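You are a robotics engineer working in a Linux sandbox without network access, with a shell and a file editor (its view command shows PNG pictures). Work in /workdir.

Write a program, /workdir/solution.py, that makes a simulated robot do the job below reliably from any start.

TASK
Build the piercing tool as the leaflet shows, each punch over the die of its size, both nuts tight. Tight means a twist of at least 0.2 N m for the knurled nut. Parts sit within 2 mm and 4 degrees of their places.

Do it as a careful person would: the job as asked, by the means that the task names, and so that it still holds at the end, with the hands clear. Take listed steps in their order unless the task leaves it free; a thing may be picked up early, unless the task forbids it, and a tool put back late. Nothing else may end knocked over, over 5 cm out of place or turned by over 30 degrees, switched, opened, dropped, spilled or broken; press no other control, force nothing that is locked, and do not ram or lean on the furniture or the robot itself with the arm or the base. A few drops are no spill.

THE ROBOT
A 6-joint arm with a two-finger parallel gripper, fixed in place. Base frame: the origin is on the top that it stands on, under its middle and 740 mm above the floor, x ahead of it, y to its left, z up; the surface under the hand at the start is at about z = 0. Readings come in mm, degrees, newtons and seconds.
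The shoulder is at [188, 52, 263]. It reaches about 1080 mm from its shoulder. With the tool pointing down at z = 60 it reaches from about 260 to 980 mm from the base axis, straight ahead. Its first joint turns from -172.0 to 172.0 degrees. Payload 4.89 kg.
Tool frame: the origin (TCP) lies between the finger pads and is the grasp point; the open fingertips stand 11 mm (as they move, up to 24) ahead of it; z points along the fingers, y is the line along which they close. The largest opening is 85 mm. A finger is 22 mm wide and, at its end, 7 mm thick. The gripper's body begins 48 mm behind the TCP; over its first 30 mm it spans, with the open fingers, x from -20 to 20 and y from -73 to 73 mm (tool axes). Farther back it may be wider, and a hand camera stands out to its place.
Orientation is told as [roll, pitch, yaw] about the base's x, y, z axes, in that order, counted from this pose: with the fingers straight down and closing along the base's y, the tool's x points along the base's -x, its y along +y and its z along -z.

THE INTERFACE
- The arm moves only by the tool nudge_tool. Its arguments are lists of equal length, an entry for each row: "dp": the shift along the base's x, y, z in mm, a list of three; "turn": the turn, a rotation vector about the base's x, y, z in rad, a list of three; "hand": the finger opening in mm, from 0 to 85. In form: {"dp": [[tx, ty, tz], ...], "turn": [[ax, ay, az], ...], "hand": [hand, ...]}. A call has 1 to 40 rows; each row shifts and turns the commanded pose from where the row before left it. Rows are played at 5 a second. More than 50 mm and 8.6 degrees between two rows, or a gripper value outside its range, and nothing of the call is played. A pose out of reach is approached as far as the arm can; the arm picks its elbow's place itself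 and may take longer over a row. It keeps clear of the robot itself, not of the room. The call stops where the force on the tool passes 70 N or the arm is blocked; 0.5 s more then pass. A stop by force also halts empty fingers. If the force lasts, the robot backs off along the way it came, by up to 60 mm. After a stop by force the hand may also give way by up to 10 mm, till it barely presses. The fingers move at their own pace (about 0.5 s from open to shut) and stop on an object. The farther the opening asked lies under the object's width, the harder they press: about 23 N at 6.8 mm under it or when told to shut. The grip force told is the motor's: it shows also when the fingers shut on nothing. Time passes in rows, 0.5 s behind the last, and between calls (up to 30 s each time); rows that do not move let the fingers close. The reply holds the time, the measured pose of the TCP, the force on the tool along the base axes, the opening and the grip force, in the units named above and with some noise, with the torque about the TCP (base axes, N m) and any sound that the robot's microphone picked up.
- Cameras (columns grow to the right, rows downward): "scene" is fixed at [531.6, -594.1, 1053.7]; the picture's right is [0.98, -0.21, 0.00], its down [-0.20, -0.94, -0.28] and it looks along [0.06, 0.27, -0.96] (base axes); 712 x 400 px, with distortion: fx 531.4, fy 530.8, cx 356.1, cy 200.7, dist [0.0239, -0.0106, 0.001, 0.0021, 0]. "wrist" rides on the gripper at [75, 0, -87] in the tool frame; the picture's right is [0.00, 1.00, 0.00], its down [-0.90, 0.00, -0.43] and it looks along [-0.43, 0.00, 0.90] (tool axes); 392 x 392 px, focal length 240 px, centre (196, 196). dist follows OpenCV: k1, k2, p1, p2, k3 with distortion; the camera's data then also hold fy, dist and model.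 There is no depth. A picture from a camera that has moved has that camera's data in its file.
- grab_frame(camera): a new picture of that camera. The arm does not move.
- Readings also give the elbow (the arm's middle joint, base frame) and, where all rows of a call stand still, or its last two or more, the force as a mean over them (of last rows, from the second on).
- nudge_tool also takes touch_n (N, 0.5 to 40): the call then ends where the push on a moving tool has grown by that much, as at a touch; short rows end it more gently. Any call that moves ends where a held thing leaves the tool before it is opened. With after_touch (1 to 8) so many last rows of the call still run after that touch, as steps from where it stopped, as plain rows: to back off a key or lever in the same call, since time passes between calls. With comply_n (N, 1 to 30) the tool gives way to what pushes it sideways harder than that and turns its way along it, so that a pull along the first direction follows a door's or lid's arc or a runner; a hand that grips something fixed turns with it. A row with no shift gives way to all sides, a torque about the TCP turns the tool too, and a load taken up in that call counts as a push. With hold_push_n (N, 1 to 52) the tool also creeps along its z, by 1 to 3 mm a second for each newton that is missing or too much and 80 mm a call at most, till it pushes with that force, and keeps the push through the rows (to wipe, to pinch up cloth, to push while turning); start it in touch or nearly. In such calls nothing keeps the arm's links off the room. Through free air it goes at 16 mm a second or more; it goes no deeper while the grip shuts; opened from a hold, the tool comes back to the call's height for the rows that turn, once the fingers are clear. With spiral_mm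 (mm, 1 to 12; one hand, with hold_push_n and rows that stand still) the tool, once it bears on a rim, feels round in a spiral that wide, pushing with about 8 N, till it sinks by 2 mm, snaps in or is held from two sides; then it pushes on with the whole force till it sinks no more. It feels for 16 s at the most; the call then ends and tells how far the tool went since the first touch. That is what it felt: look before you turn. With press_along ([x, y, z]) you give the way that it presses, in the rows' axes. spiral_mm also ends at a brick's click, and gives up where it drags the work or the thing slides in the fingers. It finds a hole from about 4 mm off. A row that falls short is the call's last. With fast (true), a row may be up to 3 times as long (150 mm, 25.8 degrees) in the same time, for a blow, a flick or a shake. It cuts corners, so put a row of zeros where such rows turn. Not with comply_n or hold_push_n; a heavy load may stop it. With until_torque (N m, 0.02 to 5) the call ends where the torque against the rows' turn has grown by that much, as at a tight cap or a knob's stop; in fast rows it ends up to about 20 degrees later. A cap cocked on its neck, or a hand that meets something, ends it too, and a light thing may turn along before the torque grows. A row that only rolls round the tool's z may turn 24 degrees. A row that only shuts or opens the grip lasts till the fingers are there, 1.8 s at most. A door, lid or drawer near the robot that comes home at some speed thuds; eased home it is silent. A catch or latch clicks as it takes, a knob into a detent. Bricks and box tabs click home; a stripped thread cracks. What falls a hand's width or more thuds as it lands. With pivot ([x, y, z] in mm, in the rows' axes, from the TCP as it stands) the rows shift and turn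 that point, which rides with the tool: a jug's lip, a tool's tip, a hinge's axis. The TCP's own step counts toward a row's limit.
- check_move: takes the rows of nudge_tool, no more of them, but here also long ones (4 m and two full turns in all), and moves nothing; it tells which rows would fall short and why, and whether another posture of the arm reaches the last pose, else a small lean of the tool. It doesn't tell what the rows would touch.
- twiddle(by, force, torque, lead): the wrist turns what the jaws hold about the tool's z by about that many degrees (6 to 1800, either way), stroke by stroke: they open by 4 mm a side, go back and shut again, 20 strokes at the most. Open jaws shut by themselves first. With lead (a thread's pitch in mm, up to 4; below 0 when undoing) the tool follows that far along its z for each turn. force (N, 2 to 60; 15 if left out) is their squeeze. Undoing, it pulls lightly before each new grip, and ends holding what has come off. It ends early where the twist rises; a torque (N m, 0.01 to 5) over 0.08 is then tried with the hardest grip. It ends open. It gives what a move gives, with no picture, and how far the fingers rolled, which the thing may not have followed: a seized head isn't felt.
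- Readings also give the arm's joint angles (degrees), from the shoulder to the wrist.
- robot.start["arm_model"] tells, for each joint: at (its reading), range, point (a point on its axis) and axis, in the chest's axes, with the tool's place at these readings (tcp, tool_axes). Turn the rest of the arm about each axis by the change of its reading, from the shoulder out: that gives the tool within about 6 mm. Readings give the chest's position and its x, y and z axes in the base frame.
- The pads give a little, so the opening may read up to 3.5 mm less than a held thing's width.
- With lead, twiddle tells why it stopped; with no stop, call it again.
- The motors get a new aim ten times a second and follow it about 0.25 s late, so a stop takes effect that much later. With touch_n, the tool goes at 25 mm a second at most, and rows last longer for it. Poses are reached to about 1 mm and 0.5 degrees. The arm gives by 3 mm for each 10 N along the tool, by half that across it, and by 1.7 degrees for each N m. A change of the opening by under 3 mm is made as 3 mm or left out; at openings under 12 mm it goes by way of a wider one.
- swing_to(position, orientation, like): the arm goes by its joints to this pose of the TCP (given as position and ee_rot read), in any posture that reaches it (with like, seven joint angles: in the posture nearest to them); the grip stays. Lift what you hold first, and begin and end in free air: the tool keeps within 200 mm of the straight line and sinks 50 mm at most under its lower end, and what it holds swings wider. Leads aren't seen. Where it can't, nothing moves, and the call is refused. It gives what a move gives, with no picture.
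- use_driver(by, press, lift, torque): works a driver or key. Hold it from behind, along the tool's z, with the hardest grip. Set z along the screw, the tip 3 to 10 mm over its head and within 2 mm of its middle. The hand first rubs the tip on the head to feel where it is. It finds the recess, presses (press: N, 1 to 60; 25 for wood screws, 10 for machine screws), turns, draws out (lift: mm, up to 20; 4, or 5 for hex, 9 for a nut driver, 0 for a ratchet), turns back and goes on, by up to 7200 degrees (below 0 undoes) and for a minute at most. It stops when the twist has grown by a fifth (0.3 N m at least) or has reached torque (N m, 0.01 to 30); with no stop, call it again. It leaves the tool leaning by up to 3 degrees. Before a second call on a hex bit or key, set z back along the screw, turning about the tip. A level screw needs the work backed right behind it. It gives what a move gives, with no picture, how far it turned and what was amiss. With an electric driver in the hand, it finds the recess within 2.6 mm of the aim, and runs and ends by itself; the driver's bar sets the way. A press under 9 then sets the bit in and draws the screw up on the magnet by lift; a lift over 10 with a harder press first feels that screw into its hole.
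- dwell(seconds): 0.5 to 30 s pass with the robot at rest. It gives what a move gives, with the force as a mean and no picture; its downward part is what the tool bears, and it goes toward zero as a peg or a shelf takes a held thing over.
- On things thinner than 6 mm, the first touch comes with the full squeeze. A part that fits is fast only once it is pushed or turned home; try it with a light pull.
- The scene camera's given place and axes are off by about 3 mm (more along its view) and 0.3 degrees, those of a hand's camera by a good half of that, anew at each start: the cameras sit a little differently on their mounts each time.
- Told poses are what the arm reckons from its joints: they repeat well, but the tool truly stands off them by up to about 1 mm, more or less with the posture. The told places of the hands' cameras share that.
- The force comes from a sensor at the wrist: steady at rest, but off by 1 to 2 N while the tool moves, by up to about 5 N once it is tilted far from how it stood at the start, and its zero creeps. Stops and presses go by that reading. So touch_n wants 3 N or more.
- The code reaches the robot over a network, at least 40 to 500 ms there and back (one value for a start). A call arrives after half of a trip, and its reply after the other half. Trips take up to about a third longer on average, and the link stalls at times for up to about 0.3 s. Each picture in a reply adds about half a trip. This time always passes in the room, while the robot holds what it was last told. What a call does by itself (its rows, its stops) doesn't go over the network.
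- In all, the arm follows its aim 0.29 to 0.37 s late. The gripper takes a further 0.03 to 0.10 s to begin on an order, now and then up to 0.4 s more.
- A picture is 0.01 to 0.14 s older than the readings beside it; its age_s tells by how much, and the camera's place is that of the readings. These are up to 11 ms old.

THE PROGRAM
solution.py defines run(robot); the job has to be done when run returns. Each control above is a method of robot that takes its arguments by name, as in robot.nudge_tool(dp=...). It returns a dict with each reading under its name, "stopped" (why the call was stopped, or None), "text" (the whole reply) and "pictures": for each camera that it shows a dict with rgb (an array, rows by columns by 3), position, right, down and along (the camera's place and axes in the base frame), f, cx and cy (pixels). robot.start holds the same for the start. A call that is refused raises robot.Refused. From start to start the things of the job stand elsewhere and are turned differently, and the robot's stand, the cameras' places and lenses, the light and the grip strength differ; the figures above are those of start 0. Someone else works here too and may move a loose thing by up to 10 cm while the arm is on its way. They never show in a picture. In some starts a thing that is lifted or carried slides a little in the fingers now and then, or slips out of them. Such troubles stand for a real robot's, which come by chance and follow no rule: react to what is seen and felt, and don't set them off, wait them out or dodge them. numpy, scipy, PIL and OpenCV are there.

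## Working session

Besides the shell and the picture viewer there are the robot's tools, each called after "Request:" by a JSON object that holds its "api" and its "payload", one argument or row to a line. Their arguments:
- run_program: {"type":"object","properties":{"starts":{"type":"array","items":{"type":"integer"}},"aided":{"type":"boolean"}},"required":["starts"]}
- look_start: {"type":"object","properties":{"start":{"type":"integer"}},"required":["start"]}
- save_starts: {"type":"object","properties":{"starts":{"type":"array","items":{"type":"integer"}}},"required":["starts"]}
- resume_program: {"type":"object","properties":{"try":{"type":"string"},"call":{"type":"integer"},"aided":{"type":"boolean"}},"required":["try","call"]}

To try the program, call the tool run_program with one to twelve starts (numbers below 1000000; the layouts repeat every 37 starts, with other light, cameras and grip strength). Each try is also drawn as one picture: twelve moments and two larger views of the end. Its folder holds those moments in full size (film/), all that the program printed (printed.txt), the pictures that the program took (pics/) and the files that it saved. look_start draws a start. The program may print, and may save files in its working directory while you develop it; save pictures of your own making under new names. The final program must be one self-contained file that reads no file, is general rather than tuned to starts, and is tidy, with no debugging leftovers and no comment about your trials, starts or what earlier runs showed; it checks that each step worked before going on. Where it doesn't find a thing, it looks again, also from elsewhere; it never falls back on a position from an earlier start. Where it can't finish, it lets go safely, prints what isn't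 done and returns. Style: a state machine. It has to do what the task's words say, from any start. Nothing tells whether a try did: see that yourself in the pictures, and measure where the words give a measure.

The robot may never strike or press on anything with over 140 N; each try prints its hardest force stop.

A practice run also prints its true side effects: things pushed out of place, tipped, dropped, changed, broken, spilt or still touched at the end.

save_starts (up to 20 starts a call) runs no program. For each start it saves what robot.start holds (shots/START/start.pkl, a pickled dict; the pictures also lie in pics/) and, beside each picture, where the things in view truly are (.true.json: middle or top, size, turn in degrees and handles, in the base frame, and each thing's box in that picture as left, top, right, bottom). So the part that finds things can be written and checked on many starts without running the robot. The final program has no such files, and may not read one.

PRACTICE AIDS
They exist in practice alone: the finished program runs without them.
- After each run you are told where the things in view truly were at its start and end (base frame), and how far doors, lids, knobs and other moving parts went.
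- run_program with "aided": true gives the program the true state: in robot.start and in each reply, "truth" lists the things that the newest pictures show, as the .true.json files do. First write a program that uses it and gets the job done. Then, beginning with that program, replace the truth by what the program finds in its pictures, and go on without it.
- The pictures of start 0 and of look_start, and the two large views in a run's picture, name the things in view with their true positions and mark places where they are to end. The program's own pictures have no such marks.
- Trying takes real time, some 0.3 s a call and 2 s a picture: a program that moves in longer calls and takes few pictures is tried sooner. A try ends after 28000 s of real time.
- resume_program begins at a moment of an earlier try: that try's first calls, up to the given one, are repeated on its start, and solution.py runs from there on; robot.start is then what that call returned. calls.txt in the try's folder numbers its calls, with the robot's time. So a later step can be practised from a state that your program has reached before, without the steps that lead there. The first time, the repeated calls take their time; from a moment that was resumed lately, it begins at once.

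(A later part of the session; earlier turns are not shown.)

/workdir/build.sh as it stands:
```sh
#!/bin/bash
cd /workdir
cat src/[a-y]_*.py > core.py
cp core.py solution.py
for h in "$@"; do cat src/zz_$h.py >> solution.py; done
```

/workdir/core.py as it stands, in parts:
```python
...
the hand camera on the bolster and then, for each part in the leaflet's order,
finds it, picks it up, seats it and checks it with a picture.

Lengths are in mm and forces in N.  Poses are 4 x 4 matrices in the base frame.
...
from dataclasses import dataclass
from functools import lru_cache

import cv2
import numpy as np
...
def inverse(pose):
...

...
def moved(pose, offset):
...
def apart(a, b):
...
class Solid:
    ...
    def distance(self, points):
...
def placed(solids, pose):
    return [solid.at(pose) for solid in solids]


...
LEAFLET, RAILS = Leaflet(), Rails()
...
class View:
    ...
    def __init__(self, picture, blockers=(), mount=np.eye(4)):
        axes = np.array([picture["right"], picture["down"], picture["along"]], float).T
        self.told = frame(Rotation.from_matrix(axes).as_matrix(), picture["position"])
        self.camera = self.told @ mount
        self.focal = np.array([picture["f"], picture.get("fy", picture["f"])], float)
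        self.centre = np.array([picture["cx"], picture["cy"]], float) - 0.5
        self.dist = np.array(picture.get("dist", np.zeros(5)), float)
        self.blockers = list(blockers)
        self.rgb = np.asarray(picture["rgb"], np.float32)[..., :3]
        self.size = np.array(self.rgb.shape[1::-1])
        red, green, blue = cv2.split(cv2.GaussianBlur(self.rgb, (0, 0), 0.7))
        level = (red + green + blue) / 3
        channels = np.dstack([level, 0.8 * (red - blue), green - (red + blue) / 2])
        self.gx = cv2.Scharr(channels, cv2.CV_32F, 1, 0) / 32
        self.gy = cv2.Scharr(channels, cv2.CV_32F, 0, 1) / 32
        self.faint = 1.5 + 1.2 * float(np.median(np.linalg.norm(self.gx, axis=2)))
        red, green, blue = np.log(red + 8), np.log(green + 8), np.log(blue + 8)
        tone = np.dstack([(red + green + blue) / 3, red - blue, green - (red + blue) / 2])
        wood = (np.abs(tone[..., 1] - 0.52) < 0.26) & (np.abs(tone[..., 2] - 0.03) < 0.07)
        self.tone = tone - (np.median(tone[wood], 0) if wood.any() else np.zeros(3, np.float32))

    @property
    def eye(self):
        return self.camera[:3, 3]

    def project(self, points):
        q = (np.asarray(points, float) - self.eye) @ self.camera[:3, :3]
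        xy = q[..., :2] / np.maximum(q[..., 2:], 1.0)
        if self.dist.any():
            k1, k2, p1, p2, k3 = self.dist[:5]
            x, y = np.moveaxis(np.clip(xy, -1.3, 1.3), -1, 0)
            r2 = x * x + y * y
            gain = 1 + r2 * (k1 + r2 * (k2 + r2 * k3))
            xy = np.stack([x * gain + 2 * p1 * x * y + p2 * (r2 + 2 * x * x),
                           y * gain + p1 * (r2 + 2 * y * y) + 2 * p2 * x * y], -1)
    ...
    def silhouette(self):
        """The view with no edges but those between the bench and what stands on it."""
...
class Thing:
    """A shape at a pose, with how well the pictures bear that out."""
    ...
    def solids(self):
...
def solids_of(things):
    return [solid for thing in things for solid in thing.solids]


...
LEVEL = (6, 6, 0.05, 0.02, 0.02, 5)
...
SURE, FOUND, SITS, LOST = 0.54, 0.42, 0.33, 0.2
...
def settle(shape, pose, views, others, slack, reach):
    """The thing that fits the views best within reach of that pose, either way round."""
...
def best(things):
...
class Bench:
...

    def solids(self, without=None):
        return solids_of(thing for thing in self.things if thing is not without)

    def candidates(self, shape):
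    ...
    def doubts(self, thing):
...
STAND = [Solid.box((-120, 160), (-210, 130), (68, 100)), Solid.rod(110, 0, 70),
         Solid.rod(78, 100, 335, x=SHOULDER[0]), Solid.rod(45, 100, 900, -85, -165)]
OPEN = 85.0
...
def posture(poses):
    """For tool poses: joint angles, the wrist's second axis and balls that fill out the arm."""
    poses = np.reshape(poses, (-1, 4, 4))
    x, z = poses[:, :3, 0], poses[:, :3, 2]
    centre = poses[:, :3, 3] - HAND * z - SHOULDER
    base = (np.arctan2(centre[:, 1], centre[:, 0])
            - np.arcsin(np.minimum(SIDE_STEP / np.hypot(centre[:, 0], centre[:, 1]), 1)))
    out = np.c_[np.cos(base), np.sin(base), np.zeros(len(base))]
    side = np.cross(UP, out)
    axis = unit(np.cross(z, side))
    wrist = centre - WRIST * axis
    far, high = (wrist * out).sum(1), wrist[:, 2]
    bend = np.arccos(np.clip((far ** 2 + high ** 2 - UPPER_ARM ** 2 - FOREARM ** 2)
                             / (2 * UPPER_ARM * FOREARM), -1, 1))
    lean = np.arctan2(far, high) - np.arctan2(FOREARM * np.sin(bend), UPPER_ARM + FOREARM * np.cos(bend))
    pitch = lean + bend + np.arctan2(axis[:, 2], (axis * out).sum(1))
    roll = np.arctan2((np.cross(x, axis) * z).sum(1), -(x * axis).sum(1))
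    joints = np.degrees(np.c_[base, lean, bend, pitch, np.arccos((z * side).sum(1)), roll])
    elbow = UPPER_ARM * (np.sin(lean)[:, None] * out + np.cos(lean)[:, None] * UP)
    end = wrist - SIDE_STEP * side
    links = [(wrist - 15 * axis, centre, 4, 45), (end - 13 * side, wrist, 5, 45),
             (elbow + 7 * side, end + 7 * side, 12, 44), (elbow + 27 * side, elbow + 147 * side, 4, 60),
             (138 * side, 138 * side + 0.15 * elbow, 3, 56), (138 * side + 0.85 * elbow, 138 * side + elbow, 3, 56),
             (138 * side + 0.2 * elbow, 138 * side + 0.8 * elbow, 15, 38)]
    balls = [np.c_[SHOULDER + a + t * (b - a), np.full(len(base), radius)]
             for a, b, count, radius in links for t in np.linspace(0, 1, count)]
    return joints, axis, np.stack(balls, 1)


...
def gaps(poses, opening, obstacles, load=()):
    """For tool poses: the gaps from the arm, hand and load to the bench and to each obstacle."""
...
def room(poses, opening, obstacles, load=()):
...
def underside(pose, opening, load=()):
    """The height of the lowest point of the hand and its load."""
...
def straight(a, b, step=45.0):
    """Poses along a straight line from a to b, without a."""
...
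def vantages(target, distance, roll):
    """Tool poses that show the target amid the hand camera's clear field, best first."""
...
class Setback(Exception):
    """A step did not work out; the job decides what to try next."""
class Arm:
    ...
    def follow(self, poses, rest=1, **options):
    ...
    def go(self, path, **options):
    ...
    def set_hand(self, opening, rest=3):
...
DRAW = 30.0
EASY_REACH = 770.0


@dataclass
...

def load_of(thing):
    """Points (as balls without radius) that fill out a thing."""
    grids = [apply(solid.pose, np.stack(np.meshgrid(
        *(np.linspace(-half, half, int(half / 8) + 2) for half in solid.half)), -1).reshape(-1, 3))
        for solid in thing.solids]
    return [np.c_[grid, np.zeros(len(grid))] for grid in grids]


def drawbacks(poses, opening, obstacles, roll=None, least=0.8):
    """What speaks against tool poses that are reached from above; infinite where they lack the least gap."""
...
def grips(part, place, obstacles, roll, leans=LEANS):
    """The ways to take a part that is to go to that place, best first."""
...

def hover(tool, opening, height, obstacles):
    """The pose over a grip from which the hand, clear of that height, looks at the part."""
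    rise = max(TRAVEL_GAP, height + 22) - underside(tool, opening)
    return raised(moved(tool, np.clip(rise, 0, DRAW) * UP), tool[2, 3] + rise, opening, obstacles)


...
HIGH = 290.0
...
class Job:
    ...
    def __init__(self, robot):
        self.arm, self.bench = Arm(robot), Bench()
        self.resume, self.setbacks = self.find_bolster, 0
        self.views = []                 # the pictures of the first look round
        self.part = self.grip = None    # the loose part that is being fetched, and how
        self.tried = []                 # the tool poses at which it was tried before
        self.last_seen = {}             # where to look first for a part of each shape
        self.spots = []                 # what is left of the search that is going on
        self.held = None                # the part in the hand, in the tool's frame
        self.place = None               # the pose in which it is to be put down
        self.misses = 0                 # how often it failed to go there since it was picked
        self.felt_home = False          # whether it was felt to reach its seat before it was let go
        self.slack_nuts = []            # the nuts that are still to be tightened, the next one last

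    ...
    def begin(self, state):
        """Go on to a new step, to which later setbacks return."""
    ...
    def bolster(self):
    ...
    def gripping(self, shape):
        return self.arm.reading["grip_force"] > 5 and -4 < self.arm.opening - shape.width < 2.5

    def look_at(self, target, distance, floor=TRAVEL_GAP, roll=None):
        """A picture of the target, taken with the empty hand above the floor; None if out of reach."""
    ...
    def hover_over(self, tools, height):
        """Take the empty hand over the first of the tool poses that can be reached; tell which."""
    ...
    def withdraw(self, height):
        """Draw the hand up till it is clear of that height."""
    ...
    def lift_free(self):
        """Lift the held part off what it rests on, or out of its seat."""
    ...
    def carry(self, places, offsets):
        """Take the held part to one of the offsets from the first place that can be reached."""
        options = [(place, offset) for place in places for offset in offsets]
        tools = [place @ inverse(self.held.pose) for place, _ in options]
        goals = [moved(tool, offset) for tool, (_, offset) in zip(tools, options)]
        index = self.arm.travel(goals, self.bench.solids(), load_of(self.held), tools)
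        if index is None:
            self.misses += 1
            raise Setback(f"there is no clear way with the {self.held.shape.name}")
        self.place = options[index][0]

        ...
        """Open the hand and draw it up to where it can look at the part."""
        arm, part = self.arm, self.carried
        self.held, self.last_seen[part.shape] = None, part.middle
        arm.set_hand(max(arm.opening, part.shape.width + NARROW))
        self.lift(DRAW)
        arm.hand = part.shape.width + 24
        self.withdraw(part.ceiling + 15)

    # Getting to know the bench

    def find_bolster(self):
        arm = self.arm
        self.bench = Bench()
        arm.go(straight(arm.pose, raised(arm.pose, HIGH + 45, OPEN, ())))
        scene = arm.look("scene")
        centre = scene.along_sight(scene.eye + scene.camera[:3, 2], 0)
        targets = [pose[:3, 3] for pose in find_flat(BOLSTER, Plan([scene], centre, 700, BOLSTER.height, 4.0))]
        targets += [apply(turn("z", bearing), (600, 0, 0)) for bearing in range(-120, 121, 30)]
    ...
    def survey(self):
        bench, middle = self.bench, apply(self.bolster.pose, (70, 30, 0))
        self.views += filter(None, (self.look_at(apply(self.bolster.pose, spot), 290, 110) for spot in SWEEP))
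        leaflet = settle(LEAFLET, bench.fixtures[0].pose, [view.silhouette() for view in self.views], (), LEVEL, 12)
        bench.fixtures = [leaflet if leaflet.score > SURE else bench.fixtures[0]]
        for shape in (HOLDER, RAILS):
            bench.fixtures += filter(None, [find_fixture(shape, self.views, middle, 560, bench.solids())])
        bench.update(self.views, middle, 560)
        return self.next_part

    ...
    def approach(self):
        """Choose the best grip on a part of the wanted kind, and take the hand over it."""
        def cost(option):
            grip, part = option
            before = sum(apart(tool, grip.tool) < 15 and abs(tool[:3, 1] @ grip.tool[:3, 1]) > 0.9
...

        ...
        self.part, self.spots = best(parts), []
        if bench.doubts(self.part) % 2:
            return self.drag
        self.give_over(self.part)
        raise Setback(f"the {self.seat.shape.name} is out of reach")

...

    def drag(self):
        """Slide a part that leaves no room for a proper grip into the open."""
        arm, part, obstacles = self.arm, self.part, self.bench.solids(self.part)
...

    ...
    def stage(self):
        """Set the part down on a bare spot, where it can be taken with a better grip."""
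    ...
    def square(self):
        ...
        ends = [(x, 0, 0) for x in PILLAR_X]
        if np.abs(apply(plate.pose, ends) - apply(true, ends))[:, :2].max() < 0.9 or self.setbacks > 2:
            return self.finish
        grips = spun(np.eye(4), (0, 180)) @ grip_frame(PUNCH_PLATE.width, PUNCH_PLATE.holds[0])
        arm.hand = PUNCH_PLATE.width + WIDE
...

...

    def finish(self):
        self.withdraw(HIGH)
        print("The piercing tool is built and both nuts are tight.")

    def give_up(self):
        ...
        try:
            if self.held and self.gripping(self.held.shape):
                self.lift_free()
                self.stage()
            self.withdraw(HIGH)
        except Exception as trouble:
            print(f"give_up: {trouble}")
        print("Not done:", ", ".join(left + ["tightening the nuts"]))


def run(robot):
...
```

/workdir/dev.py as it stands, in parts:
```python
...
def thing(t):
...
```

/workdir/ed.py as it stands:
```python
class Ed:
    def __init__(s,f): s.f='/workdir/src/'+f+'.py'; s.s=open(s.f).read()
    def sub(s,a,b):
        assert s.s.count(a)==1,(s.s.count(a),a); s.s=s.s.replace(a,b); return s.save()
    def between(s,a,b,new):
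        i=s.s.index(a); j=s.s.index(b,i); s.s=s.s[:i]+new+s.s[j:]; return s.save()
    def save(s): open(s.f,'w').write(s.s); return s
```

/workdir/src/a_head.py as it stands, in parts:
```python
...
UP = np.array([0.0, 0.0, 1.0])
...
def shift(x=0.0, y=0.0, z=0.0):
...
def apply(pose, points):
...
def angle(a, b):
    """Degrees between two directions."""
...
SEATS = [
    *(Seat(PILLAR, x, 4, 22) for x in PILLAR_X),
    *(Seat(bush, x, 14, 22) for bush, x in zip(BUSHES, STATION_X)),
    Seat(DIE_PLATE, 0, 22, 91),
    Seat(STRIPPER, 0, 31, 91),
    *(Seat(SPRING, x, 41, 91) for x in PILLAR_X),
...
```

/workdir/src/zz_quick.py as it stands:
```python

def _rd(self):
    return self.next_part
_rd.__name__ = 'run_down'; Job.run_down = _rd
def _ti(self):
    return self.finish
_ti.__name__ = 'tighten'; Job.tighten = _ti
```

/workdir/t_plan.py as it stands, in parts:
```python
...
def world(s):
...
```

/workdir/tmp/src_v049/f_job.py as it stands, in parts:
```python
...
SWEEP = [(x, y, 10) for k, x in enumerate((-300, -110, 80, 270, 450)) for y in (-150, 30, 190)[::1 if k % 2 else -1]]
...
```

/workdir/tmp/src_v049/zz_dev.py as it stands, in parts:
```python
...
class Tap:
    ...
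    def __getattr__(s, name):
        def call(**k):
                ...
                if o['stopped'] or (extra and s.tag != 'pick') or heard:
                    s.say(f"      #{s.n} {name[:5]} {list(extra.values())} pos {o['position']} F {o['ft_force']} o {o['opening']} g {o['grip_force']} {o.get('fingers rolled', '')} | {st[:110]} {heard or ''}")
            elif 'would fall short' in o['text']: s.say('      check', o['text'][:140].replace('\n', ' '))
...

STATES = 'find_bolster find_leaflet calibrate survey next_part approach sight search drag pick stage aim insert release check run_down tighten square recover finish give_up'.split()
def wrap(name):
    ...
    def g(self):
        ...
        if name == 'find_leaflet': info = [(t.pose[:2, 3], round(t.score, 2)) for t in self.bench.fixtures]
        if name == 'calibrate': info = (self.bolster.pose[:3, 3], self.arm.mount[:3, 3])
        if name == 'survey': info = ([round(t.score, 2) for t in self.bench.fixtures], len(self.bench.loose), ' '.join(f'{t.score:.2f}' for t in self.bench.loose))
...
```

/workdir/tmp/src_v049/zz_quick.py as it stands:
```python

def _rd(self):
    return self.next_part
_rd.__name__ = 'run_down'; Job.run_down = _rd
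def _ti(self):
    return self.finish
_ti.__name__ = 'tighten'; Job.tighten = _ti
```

Request:
{"api": "run_program", "payload": {
  "starts": [5,16],
  "aided": true
}}

```text
start 5: the program ran to its end; ended at 206 s after 115 calls; force stops 0; side effects: none; picture: runs/052_start5/film.png
truly, at the start (base frame, mm): guide pillar middle [750.0, -240.0, 48.0], turned 0.0 degrees; guide pillar middle [795.0, -240.0, 48.0], turned 0.0 degrees; small die bush middle [629.0, -254.0, 9.0], turned -70.0 degrees; medium die bush middle [728.0, -395.0, 9.0], turned -5.0 degrees; large die bush middle [970.0, -479.0, 9.0], turned 79.0 degrees; die plate middle [268.0, -338.0, 15.0], turned 4.0 degrees; stripper plate middle [270.0, -446.0, 15.0], turned 0.0 degrees; die spring middle [848.0, -154.0, 15.0], turned -101.0 degrees; die spring middle [969.0, -315.0, 15.0], turned 125.0 degrees; punch plate middle [444.0, -216.0, 19.0], turned -166.0 degrees; small punch middle [885.0, -240.0, 31.0], turned 0.0 degrees; medium punch middle [1030.0, -383.0, 27.0], turned -16.0 degrees; large punch middle [735.0, -301.0, 27.0], turned -166.0 degrees; backing plate middle [594.0, -467.0, 5.0], turned 42.0 degrees; knurled nut middle [950.0, -376.0, 9.0], turned 48.0 degrees; knurled nut middle [772.0, -505.0, 9.0], turned 172.0 degrees
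truly, at the end (base frame, mm): guide pillar middle [750.0, -240.0, 48.0], turned 0.0 degrees; guide pillar middle [795.0, -240.0, 48.0], turned 0.0 degrees; small die bush middle [629.0, -254.0, 9.0], turned -70.0 degrees; medium die bush middle [728.0, -395.0, 9.0], turned -5.0 degrees; large die bush middle [970.0, -479.0, 9.0], turned 79.0 degrees; die plate middle [268.0, -338.0, 15.0], turned 4.0 degrees; stripper plate middle [270.0, -446.0, 15.0], turned 0.0 degrees; die spring middle [848.0, -154.0, 15.0], turned -101.0 degrees; die spring middle [969.0, -315.0, 15.0], turned 125.0 degrees; punch plate middle [444.0, -216.0, 19.0], turned -166.0 degrees; small punch middle [885.0, -240.0, 31.0], turned 0.0 degrees; medium punch middle [1030.0, -383.0, 27.0], turned -16.0 degrees; large punch middle [735.0, -301.0, 27.0], turned -166.0 degrees; backing plate middle [594.0, -467.0, 5.0], turned 42.0 degrees; knurled nut middle [950.0, -376.0, 9.0], turned 48.0 degrees; knurled nut middle [772.0, -505.0, 9.0], turned 172.0 degrees
The piercing tool is built and both nuts are tight.

start 16: the program ran to its end; ended at 157 s after 125 calls; force stops 0; side effects: none; picture: runs/052_start16/film.png
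truly, at the start (base frame, mm): guide pillar middle [750.0, -240.0, 48.0], turned 0.0 degrees; guide pillar middle [795.0, -240.0, 48.0], turned 0.0 degrees; small die bush middle [871.0, -315.0, 9.0], turned -97.0 degrees; medium die bush middle [1062.0, -221.0, 9.0], turned 2.0 degrees; large die bush middle [990.0, -143.0, 9.0], turned -22.0 degrees; die plate middle [268.0, -313.0, 15.0], turned 0.0 degrees; stripper plate middle [270.0, -446.0, 15.0], turned 0.0 degrees; die spring middle [577.0, -250.0, 15.0], turned 103.0 degrees; die spring middle [879.0, -431.0, 15.0], turned 29.0 degrees; punch plate middle [270.0, -224.0, 29.0], turned 0.0 degrees; small punch middle [885.0, -240.0, 31.0], turned 0.0 degrees; medium punch middle [721.0, -417.0, 27.0], turned 132.0 degrees; large punch middle [683.0, -468.0, 27.0], turned -100.0 degrees; backing plate middle [270.0, -372.0, 15.0], turned 0.0 degrees; knurled nut middle [861.0, -166.0, 9.0], turned -40.0 degrees; knurled nut middle [925.0, -303.0, 9.0], turned 89.0 degrees
truly, at the end (base frame, mm): guide pillar middle [750.0, -240.0, 48.0], turned 0.0 degrees; guide pillar middle [795.0, -240.0, 48.0], turned 0.0 degrees; small die bush middle [871.0, -315.0, 9.0], turned -97.0 degrees; medium die bush middle [1062.0, -221.0, 9.0], turned 2.0 degrees; large die bush middle [990.0, -143.0, 9.0], turned -22.0 degrees; die plate middle [268.0, -313.0, 15.0], turned 0.0 degrees; stripper plate middle [270.0, -446.0, 15.0], turned 0.0 degrees; die spring middle [577.0, -250.0, 15.0], turned 103.0 degrees; die spring middle [879.0, -431.0, 15.0], turned 29.0 degrees; punch plate middle [270.0, -224.0, 29.0], turned 0.0 degrees; small punch middle [885.0, -240.0, 31.0], turned 0.0 degrees; medium punch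 middle [721.0, -417.0, 27.0], turned 132.0 degrees; large punch middle [683.0, -468.0, 27.0], turned -100.0 degrees; backing plate middle [270.0, -372.0, 15.0], turned 0.0 degrees; knurled nut middle [861.0, -166.0, 9.0], turned -40.0 degrees; knurled nut middle [925.0, -303.0, 9.0], turned 89.0 degrees
The piercing tool is built and both nuts are tight.
```

```bash
cd /workdir && for r in 052_start5 052_start16; do grep -v 'check would' runs/$r/trace.txt | sed "s/'//g; s/position/p/; s/ee_rot/r/; s/ft_force/F/; s/moment/M/; s/opening/o/; s/grip_force/g/; s/stopped: None//" | grep -v '  #' | cut -c1-190; done
```

```text
  find_bolster #0-5 
  find_leaflet #5-8 [(array([ 461.2, -113.6]), 0.77)]
  calibrate #8-23 (array([ 550.1, -329.9,   -0.1]), array([1.8, 1.4, 0.5]))
  survey #23-65 ([0.87, np.float64(0.59), 0.61], 16, 0.94 0.84 0.84 0.77 0.64 0.62 0.57 0.78 0.77 0.80 0.80 0.75 0.75 0.72 0.72 0.66)
   truth []
   truth [([449.0, -30.0, 133.0], 10.0, 0)]
   est [449.6 -29.8 131.7] 10.3 0.87
   est [451.6 -29.6 131.7] 10.1 0.61
   est [451.9 -29.  131.7] 10.1 0.7
costs [3.3 0. ] [3.3 0. ]
open {p: [441.7, 15.8, 255.3], r: [29.0, -0.2, -169.8], F: [1.8, -0.7, 0.3], M: [0.12, 0.18, -0.11], o: 85.0, g: 0.2, }
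shut {p: [441.6, 15.8, 255.2], r: [29.1, -0.2, -169.8], F: [1.5, -0.5, -0.3], M: [0.03, 0.19, -0.11], o: 2.7, g: 39.5, }
shut {p: [441.6, 15.8, 255.2], r: [29.1, -0.2, -169.8], F: [1.5, -0.6, -0.1], M: [0.06, 0.15, -0.12], o: 2.7, g: 39.5, }
drag {p: [501.6, 15.7, 254.7], r: [29.2, -0.2, -169.9], F: [0.8, 0.0, -0.3], M: [-0.15, 0.06, -0.16], o: 2.7, g: 40.1, }
drag {p: [561.4, 15.5, 255.1], r: [29.1, 0.0, -169.6], F: [0.8, 0.1, -0.5], M: [-0.09, 0.09, -0.17], o: 2.7, g: 39.6, }
drag {p: [621.1, 15.2, 255.4], r: [29.1, 0.1, -169.7], F: [1.0, 0.9, 0.2], M: [-0.12, 0.46, -0.32], o: 2.7, g: 39.9, }
drag {p: [671.7, 15.1, 254.9], r: [29.3, 0.2, -169.7], F: [0.8, -0.4, 0.4], M: [-0.05, 0.21, -0.26], o: 2.7, g: 39.5, }
open {p: [672.0, 15.0, 254.9], r: [28.9, 0.0, -169.7], F: [1.8, 0.3, -0.6], M: [-0.09, 0.19, -0.13], o: 85.0, g: 0.1, }
   truth []
   truth []
   est [680.  -30.4 131.7] 10.3 0.87
   est [681.  -30.5 131.7] 10.0 0.66
   est [681.4 -29.8 131.7] 10.1 0.75
costs [3.3 0. ] [3.3 0. ]
open {p: [672.1, 14.8, 255.4], r: [28.9, 0.2, -169.7], F: [2.8, 0.1, -0.2], M: [-0.03, 0.32, -0.19], o: 85.0, g: 0.0, }
shut {p: [672.1, 14.8, 255.3], r: [29.2, 0.3, -169.7], F: [2.7, 0.0, -0.3], M: [-0.16, 0.26, -0.24], o: 2.7, g: 39.6, }
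shut {p: [672.1, 14.8, 255.3], r: [29.2, 0.3, -169.7], F: [2.8, 0.1, -0.3], M: [-0.19, 0.26, -0.22], o: 2.7, g: 39.0, }
lift {p: [672.2, 14.4, 256.5], r: [28.8, 0.3, -169.7], F: [2.4, 0.3, -2.9], M: [-0.09, 0.24, -0.2], o: 2.7, g: 39.1, }
lift {p: [672.1, 14.1, 257.9], r: [28.7, 0.3, -169.7], F: [2.0, 0.2, -3.3], M: [0.0, 0.19, -0.16], o: 2.7, g: 39.1, }
lift {p: [672.3, 14.3, 260.0], r: [28.7, 0.2, -169.7], F: [2.1, -0.2, -2.7], M: [0.17, 0.26, -0.16], o: 2.7, g: 39.1, }
lift {p: [672.1, 14.2, 262.4], r: [28.7, 0.2, -169.7], F: [1.2, -0.9, -3.4], M: [0.21, 0.12, -0.08], o: 2.7, g: 39.3, }
drag {p: [614.8, 15.7, 263.2], r: [29.1, 0.2, -169.6], F: [1.7, 0.1, -2.4], M: [0.16, 0.2, -0.14], o: 2.7, g: 39.1, }
drag {p: [556.5, 15.0, 262.4], r: [28.9, -0.1, -170.0], F: [2.2, -0.4, -3.1], M: [0.17, 0.26, -0.17], o: 2.7, g: 39.6, }
drag {p: [499.1, 15.2, 262.1], r: [29.0, 0.2, -169.5], F: [1.9, 0.0, -3.1], M: [0.13, 0.23, -0.15], o: 2.7, g: 39.2, }
drag {p: [441.5, 15.8, 262.9], r: [29.3, 0.0, -169.9], F: [1.8, -0.8, -3.7], M: [0.2, 0.2, -0.13], o: 2.7, g: 39.5, }
down {p: [441.7, 16.6, 255.7], r: [29.5, 0.2, -169.9], F: [1.7, 0.3, -0.6], M: [0.05, 0.06, -0.1], o: 2.7, g: 39.7, }
open {p: [441.6, 16.5, 254.8], r: [29.2, 0.0, -169.9], F: [1.8, -0.4, 0.2], M: [0.05, 0.18, -0.12], o: 85.0, g: 0.0, }
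   truth []
   truth []
   est [450.  -28.9 131.7] 10.3 0.87
   est [450.7 -28.2 131.7] 9.8 0.63
   est [451.1 -27.5 131.7] 9.9 0.74
  finish #114-115 
real 236 cpu 17 sim 206.2
  find_bolster #0-5 
  find_leaflet #5-11 [(array([ 543.5, -113.5]), 0.62)]
  calibrate #11-26 (array([ 550.9, -330.2,    0.1]), array([1.3, 1.1, 3. ]))
  survey #26-77 ([0.81, np.float64(0.57)], 16, 0.85 0.83 0.78 0.72 0.63 0.60 0.58 0.81 0.70 0.76 0.75 0.73 0.61 0.68 0.67 0.66)
   truth []
   truth [([549.0, -16.0, 133.0], -3.0, 0)]
   est [549.2 -16.1 131.7] -2.7 0.81
   est [551.2 -16.3 131.7] -2.7 0.71
   est [551.3 -15.6 131.7] -2.7 0.8
costs [inf  0.] [inf  0.]
open {p: [551.1, 29.7, 255.4], r: [-29.0, 0.2, -2.8], F: [-0.5, 1.5, 1.0], M: [-0.13, -0.06, 0.0], o: 85.2, g: 0.0, }
shut {p: [551.0, 30.0, 255.2], r: [-29.0, 0.2, -2.8], F: [-0.5, 2.2, 0.6], M: [-0.17, -0.12, 0.01], o: 2.7, g: 20.6, }
shut {p: [551.0, 30.0, 255.2], r: [-29.0, 0.2, -2.8], F: [-0.5, 2.5, 0.7], M: [-0.19, -0.07, -0.05], o: 2.7, g: 20.8, }
drag {p: [608.5, 29.8, 255.2], r: [-29.0, 0.1, -2.9], F: [-2.7, 3.3, 1.7], M: [-0.22, -0.19, 0.01], o: 2.7, g: 21.0, }
drag {p: [666.3, 30.4, 254.8], r: [-29.2, 0.1, -2.6], F: [-2.0, 1.9, 0.5], M: [-0.29, -0.19, -0.05], o: 3.3, g: 20.9, }
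drag {p: [723.5, 30.3, 255.1], r: [-29.2, 0.1, -2.7], F: [-1.8, 1.8, 0.5], M: [-0.2, -0.16, -0.03], o: 2.7, g: 20.9, }
drag {p: [781.5, 29.6, 256.4], r: [-29.2, -0.1, -2.7], F: [-1.0, 1.2, 0.2], M: [-0.1, -0.04, 0.06], o: 3.3, g: 21.0, }
open {p: [782.0, 30.4, 256.3], r: [-29.2, -0.2, -2.6], F: [-0.7, 1.0, -0.1], M: [-0.16, -0.12, 0.01], o: 85.2, g: 0.0, }
   truth []
   truth []
   est [779.3 -16.6 131.7] -2.7 0.81
   est [779.5 -14.9 131.7] -2.5 0.65
   est [779.5 -14.3 131.7] -2.4 0.7
costs [inf  0.] [inf  0.]
open {p: [781.9, 29.6, 255.6], r: [-29.4, 0.1, -2.8], F: [-0.6, 1.5, 1.4], M: [-0.08, -0.08, 0.03], o: 85.2, g: 0.0, }
shut {p: [781.9, 29.6, 255.4], r: [-28.9, 0.0, -2.7], F: [-0.7, 2.0, 1.1], M: [-0.05, -0.1, 0.07], o: 2.7, g: 20.1, }
shut {p: [781.9, 29.5, 255.1], r: [-28.9, 0.0, -2.8], F: [-0.4, 2.1, 1.2], M: [-0.11, 0.06, -0.08], o: 2.7, g: 20.6, }
lift {p: [782.0, 28.9, 256.2], r: [-28.9, 0.0, -2.8], F: [-0.5, 1.5, -0.6], M: [-0.1, -0.07, 0.0], o: 2.7, g: 20.7, }
lift {p: [781.6, 29.0, 258.6], r: [-28.7, 0.0, -2.8], F: [-0.9, 1.0, -2.6], M: [0.03, -0.12, 0.04], o: 2.7, g: 20.4, }
lift {p: [781.7, 28.8, 260.8], r: [-28.7, 0.0, -2.8], F: [-0.9, 1.7, -1.9], M: [-0.02, -0.15, 0.03], o: 2.7, g: 20.5, }
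lift {p: [781.7, 28.7, 262.6], r: [-28.7, 0.0, -2.8], F: [-0.2, 1.5, -2.7], M: [-0.05, -0.05, -0.01], o: 2.7, g: 20.6, }
drag {p: [723.8, 29.6, 263.1], r: [-29.2, 0.0, -2.7], F: [0.1, 1.5, -2.3], M: [0.0, 0.0, -0.05], o: 2.7, g: 20.4, }
drag {p: [666.9, 29.8, 262.5], r: [-29.0, 0.0, -2.7], F: [-0.1, 1.5, -2.0], M: [0.0, -0.03, -0.02], o: 2.7, g: 20.6, }
drag {p: [608.7, 29.5, 262.9], r: [-29.0, 0.0, -2.7], F: [-0.4, 1.5, -2.1], M: [-0.02, -0.07, -0.01], o: 2.7, g: 20.6, }
drag {p: [551.4, 31.0, 263.0], r: [-29.2, -0.2, -2.7], F: [-0.4, 0.9, -2.4], M: [0.03, -0.12, -0.01], o: 2.7, g: 20.7, }
down {p: [551.5, 30.2, 255.5], r: [-29.4, -0.1, -2.7], F: [-0.6, 2.3, -0.1], M: [-0.13, 0.06, -0.04], o: 2.7, g: 20.9, }
open {p: [551.5, 30.0, 254.8], r: [-29.4, -0.1, -2.7], F: [-1.0, 1.5, 0.8], M: [-0.12, -0.14, 0.06], o: 85.2, g: 0.0, }
   truth []
   truth []
   est [549.3 -16.  131.7] -2.7 0.81
   est [549.1 -14.7 131.7] -2.7 0.67
   est [549.4 -14.1 131.7] -2.7 0.72
  finish #124-125 
real 212 cpu 27 sim 157.2
```

View /workdir/runs/052_start5/film.png

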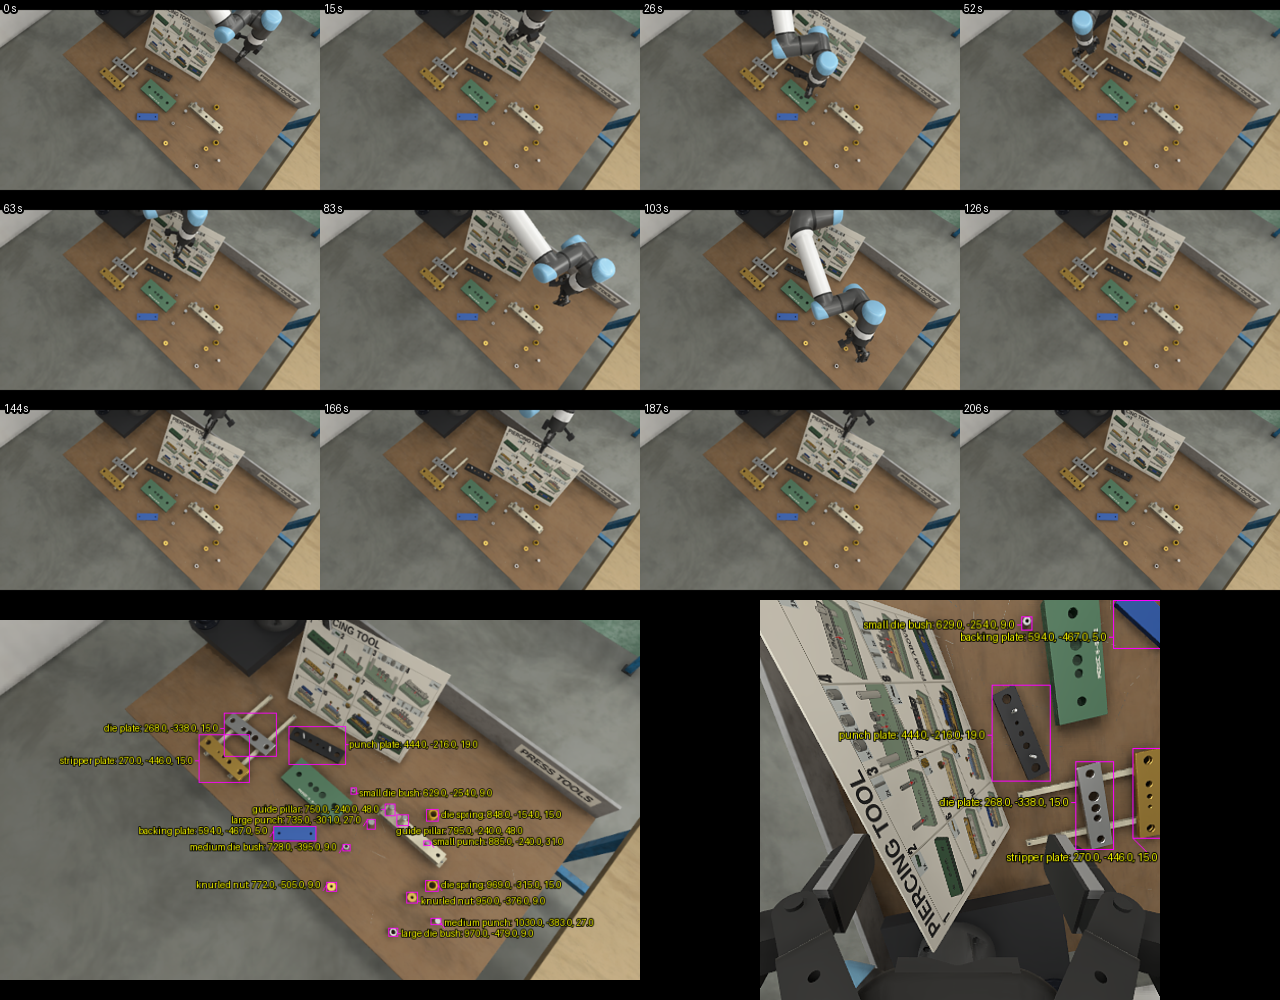

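```bash
cd /workdir
cat > tmp/e2.py <<'E'
from ed import Ed
Ed('a_head').sub('''from functools import lru_cache
''','''from functools import lru_cache
from itertools import takewhile
''').sub('''finds it, picks it up, seats it and checks it with a picture.
''','''finds it, picks it up, seats it and checks it with a picture.  Where the leaflet
stands in the arm's way, it is slid aside and put back at the end.
''')
Ed('d_arm').sub('''    links = [(wrist - 15 * axis, centre, 4, 45), (end - 13 * side, wrist, 5, 45),
             (elbow + 7 * side, end + 7 * side, 12, 44), (elbow + 27 * side, elbow + 147 * side, 4, 60),
             (138 * side, 138 * side + 0.15 * elbow, 3, 56), (138 * side + 0.85 * elbow, 138 * side + elbow, 3, 56),
             (138 * side + 0.2 * elbow, 138 * side + 0.8 * elbow, 15, 38)]
''','''    links = [(wrist - 15 * axis, centre, 4, 45), (end - 13 * side, wrist, 5, 45),
             (elbow + 7 * side, end + 7 * side, 12, 46), (elbow + 27 * side, elbow + 147 * side, 4, 65),
             (138 * side, 138 * side + 0.15 * elbow, 3, 61), (138 * side + 0.85 * elbow, 138 * side + elbow, 3, 61),
             (138 * side + 0.2 * elbow, 138 * side + 0.8 * elbow, 15, 45)]
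''').sub('''balls that fill out the arm."""''','''balls that fill out the arm, with room to spare."""''')
Ed('e_grips').sub('''def load_of(thing):
    """Points (as balls without radius) that fill out a thing."""''','''def load_of(solids):
    """Points (as balls without radius) that fill out the solids."""''').sub('''        for solid in thing.solids]
    return [np.c_''','''        for solid in solids]
    return [np.c_''').sub('''def hover(tool''','''def slides(leaflet, bolster, obstacles):
    """The leaflet's place and those to which it can be slid along the bench, nearest first."""
    def free(place):
        return min(solid.distance(points).min() for solid in placed(LEAFLET.solids, place))

    points = np.vstack(load_of(obstacles + STAND))[:, :3]
    here = (inverse(bolster.pose) @ leaflet.pose)[0, 3]
    places, need = [leaflet.pose], min(free(leaflet.pose) - 1, 10)
    for end in LEAFLET_RANGE:
        way = straight(leaflet.pose, moved(leaflet.pose, (end - here) * bolster.pose[:3, 0]), 20)
        places += takewhile(lambda place: free(place) > need, way)
    return sorted(places, key=lambda place: apart(place, leaflet.pose))


def hover(tool''').sub('''EASY_REACH = 770.0
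''','''EASY_REACH = 770.0
LEAFLET_RANGE = (-150.0, 330.0)     # how far to either side of the bolster the leaflet may be put
''')
Ed('c_bench').sub('''    def solids(self, without=None):
        return solids_of(thing for thing in self.things if thing is not without)
''','''    def solids(self, *without):
        return solids_of(thing for thing in self.things if thing not in without)
''')
Ed('f_job').sub('load_of(self.held)','load_of(self.held.solids)'
).sub('''        self.part = self.grip = None ''','''        self.leaflet_home = None        # where the leaflet stood, if it has been slid aside
        self.part = self.grip = None '''
).sub('''    @property
    def seat(self):''','''    @property
    def leaflet(self):
        return self.bench.fixtures[0]

    @property
    def seat(self):'''
).sub('''        leaflet = settle(LEAFLET, bench.fixtures[0].pose, [view''','''        leaflet = settle(LEAFLET, self.leaflet.pose, [view'''
).sub('''leaflet.score > SURE else bench.fixtures[0]]''','''leaflet.score > SURE else self.leaflet]'''
).sub('''    # Getting to know the bench
''','''    def slide_leaflet(self, place):
        """Slide the leaflet to that place by its upper edge, and see where it then stands."""
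        arm, leaflet, before = self.arm, self.leaflet, self.leaflet.pose
        grip = LEAFLET.grips[sum(drawbacks(pose @ LEAFLET.grips, OPEN, ()) for pose in (before, place)).argmin()]
        arm.hand = OPEN
        self.hover_over([before @ grip], leaflet.ceiling)
        arm.go(straight(arm.pose, before @ grip), touch_n=6)
        arm.set_hand(0, rest=4)
        arm.follow(straight(arm.pose, place @ grip, 10), touch_n=10)
        leaflet.pose = moved(before, (arm.pose - before @ grip)[:3, 3] * (1, 1, 0))
        arm.set_hand(OPEN)
        self.withdraw(leaflet.ceiling)
        view = self.look_at(leaflet.pose[:3, 3], 500, HIGH)
        seen = view and best(settle(LEAFLET, pose, [view.silhouette()], (), LEVEL, 12)
                             for pose in [before, *straight(before, leaflet.pose, 20)])
        if not seen or seen.score < FOUND:
            raise Setback("the leaflet is not to be seen")
        leaflet.pose = seen.pose
        self.setbacks += 1

    # Getting to know the bench
'''
).sub('''        if bench.doubts(self.part) % 2:
            return self.drag
''','''        if bench.doubts(self.part) % 2:
            return self.make_way
'''
).sub('''    def drag(self):
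''','''    def make_way(self):
        """Slide the leaflet aside if that is what keeps the arm from the part."""
        others = self.bench.solids(self.leaflet, self.part)
        tools = [grip.tool for grip in grips(self.part, self.seat_pose, others, self.arm.roll)[:3]]
        places = [place for place in slides(self.leaflet, self.bolster, others + self.part.solids)
                  if tools and gaps(tools, OPEN, placed(LEAFLET.solids, place))[:, 0].min() > 20]
        if not places or places[0] is self.leaflet.pose:
            return self.drag
        if self.leaflet_home is None:
            self.leaflet_home = self.leaflet.pose
        self.slide_leaflet(places[0])
        return self.approach

    def drag(self):
'''
).sub('''or self.setbacks > 2:
            return self.finish
''','''or self.setbacks > 2:
            return self.begin(self.tidy)
'''
).sub('''    def finish(self):
''','''    def leaflet_aside(self):
        return self.leaflet_home is not None and apart(self.leaflet.pose, self.leaflet_home) > 10

    def tidy(self):
        if not self.leaflet_aside():
            return self.finish
        self.slide_leaflet(self.leaflet_home)
        return self.tidy

    def finish(self):
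'''
).sub('''        try:
            if self.held and self.gripping(self.held.shape):
                self.lift_free()
                self.stage()
            self.withdraw(HIGH)
        except Exception as trouble:
            print(f"give_up: {trouble}")
        print("Not done:", ", ".join(left + ["tightening the nuts"]))
''','''        left += ["tightening the nuts"] if left or self.slack_nuts else []
        try:
            if self.held and self.gripping(self.held.shape):
                self.lift_free()
                self.stage()
            self.tidy()
            self.withdraw(HIGH)
        except Exception as trouble:
            print(f"give_up: {trouble}")
        left += ["putting the leaflet back"] if self.leaflet_aside() else []
        print("Not done:", ", ".join(left) or "the last checks")
''')
E
./py tmp/e2.py && sed -i "s/STATES = 'find_bolster/STATES = 'make_way tidy find_bolster/" src/zz_dev.py && sed -i 's/return self.finish/return self.begin(self.tidy)/' src/zz_quick.py && python3 - <<'E'
import re
p='/workdir/src/zz_dev.py'; s=open(p).read()
s=s.replace("        if name == 'calibrate':","        if name in ('make_way', 'tidy'): info = (nxt.__name__, self.leaflet.pose[:2, 3], [(t['centre'], t['yaw']) for t in (tap.log[-1]['truth'] or []) if 'leaflet' in t['name']])\n        if name == 'calibrate':")
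open(p,'w').write(s)
E
./build.sh dev quick && awk 'length>120' core.py | wc -l; grep -n "slides\b" core.py | head; grep -n "load_of" core.py t_*.py | head
```

```text
0
816:    slides = [(sink, tilt) for sink in np.arange(-9 if pushed else -1.5, 12, 1.5) for tilt in range(-18, 19, 3)]
817:    slides += [(sink, side * tilt) for sink in (-3, 0, 3) for side in (-1, 1) for tilt in range(21, 100, 4)]
818:    guesses = [pad @ shift(z=-sink) @ turn("y", tilt) @ inverse(pad) @ tool @ held.pose for sink, tilt in slides]
1470:def slides(leaflet, bolster, obstacles):
1822:        places = [place for place in slides(self.leaflet, self.bolster, others + self.part.solids)
core.py:1338:def load_of(solids):
core.py:1475:    points = np.vstack(load_of(obstacles + STAND))[:, :3]
core.py:1628:        index = self.arm.travel(goals, self.bench.solids(), load_of(self.held.solids), tools)
```

```bash
cd /workdir && sed -i 's/^def slides(/def leaflet_places(/' src/e_grips.py && sed -i 's/in slides(self.leaflet/in leaflet_places(self.leaflet/' src/f_job.py && ./build.sh dev quick && cat > t_way.py <<'E'
import sys, core
from t_plan import *
for s in [int(a) for a in sys.argv[1:]]:
    b,B=world(s); out=[]; leaf=b.fixtures[2]
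    lost=[]
    for spot in SWEEP:
        poses=vantages(apply(B,spot),290,0); ok=[p for p in poses[room(poses,OPEN,leaf.solids+b.built[0].solids)>14] if underside(p,OPEN)>110]
        if not ok: lost.append(spot[:2])
    for seat in SEATS:
        place=B@shift(seat.x,0,seat.z)
        for k in range(2):
            opts=[(g,p) for p in b.candidates(seat.shape) for g in grips(p,place,b.solids(p),0)[:1]]
            if opts: break
            p=b.candidates(seat.shape)[0]; others=b.solids(leaf,p)
            tools=[g.tool for g in grips(p,place,others,0)[:3]]
            al=leaflet_places(leaf,b.built[0],others+p.solids)
            pl=[q for q in al if tools and gaps(tools,OPEN,placed(LEAFLET.solids,q))[:,0].min()>20]
            out.append(f'[WAY {seat.shape.name} {len(al)} {len(pl)} {pl and (pl[0]-leaf.pose)[:2,3]}]')
            if pl: leaf.pose=pl[0]
        if opts:
            g,p=min(opts,key=lambda o:o[0].cost)
            hv=hover(g.tool,g.opening,p.ceiling,b.solids()); ok=room([hv],g.opening,b.solids())[0]
            if not g.direct or g.cost>12 or ok<5: out.append(f"[{seat.shape.name} L{angle(g.tool[:3,2],-UP):.0f} c{g.cost:.0f} hover {ok:.0f}]")
        b.loose.remove(p); b.built.append(Thing(seat.shape,place))
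    print(s,lost,' '.join(out),flush=True)
E
(timeout 560 ./py t_way.py 5 16 0 1 2 3 4 6 7 8 9 10 11 12 50 14 15 17 18 > tmp/w0.txt &  timeout 560 ./py t_way.py 19 20 21 22 23 24 25 26 27 28 29 30 31 32 33 34 35 36 > tmp/w1.txt; wait); cat tmp/w0.txt tmp/w1.txt | grep -v '^[0-9]* \[\] $'
```

```text
5 [] [WAY large die bush 26 13 [179.8   0. ]]
16 [] [WAY medium die bush 20 0 []] [WAY medium die bush 20 0 []]
23 [] [medium die bush L45 c34 hover 13]
26 [] [backing plate L10 c3 hover 5]
```

```bash
cd /workdir && cat > t_way2.py <<'E'
from t_plan import *
b,B=world(16); leaf=b.fixtures[2]; seat=SEATS[3]; place=B@shift(seat.x,0,seat.z)
p=b.candidates(seat.shape)[0]; others=b.solids(leaf,p)
gs=grips(p,place,others,0)[:3]; print([(g.cost,angle(g.tool[:3,2],-UP),g.tool[:3,2]) for g in gs])
tools=[g.tool for g in gs]
for q in sorted(leaflet_places(leaf,b.built[0],others+p.solids),key=lambda q:q[0,3]): print(q[:2,3],gaps(tools,OPEN,placed(LEAFLET.solids,q))[:,0])
E
./py t_way2.py
```

```text
[(np.float64(8.370799689348214), 37.99999999999999, array([ 0.6, -0.1, -0.8])), (np.float64(8.466703010788308), 37.99999999999999, array([ 0.6,  0. , -0.8])), (np.float64(8.741159887855666), 37.99999999999999, array([ 0.5, -0.3, -0.8]))]
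[ 400.  -117.9] [ -8.8 -14.6 -19.5]
[ 417.6 -117.9] [ -9.1 -14.9 -19.3]
[ 435.2 -117.9] [ -9.4 -15.1 -19.2]
[ 452.8 -117.9] [ -9.6 -15.3 -19. ]
[ 470.4 -117.9] [ -9.9 -15.5 -18.9]
[ 488.  -117.9] [-10.2 -15.6 -18.7]
[ 505.6 -117.9] [-10.4 -15.8 -18.5]
[ 523.2 -117.9] [-10.6 -14.  -18.3]
[ 540.8 -117.9] [ -9.6 -11.9 -18.1]
[ 560.8 -117.9] [ -7.3  -7.4 -17.8]
[ 580.7 -117.9] [ -3.7  -1.7 -17.5]
[ 600.7 -117.9] [  0.3   4.8 -17.3]
[ 620.6 -117.9] [  0.7  10.3 -17. ]
[ 640.6 -117.9] [  1.1  10.9 -16.7]
[ 660.5 -117.9] [  2.6  12.3 -14.9]
[ 680.5 -117.9] [ 9.4 18.3 -9.4]
[ 700.4 -117.9] [13.  25.6 -9. ]
[ 720.4 -117.9] [14.  26.6 -8.1]
[ 740.3 -117.9] [19.1 31.1 -1.8]
[ 760.3 -117.9] [28.2 39.4  9.5]
```

```bash
cd /workdir && ./py - <<'E'
from ed import Ed
Ed('f_job').sub('[:, 0].min() > 20]','[:, 0].max() > 15]').sub('self.arm.roll)[:3]]\n        places','self.arm.roll)[:5]]\n        places')
E
sed -i 's/\[:,0\].min()>20/[:,0].max()>15/; s/others,0)\[:3\]/others,0)[:5]/' t_way.py; ./build.sh dev quick && ./py t_way.py 5 16
```

```text
5 [] [WAY large die bush 26 15 [139.9  -0. ]]
16 [] [WAY medium die bush 20 5 [139.7   0. ]]
```

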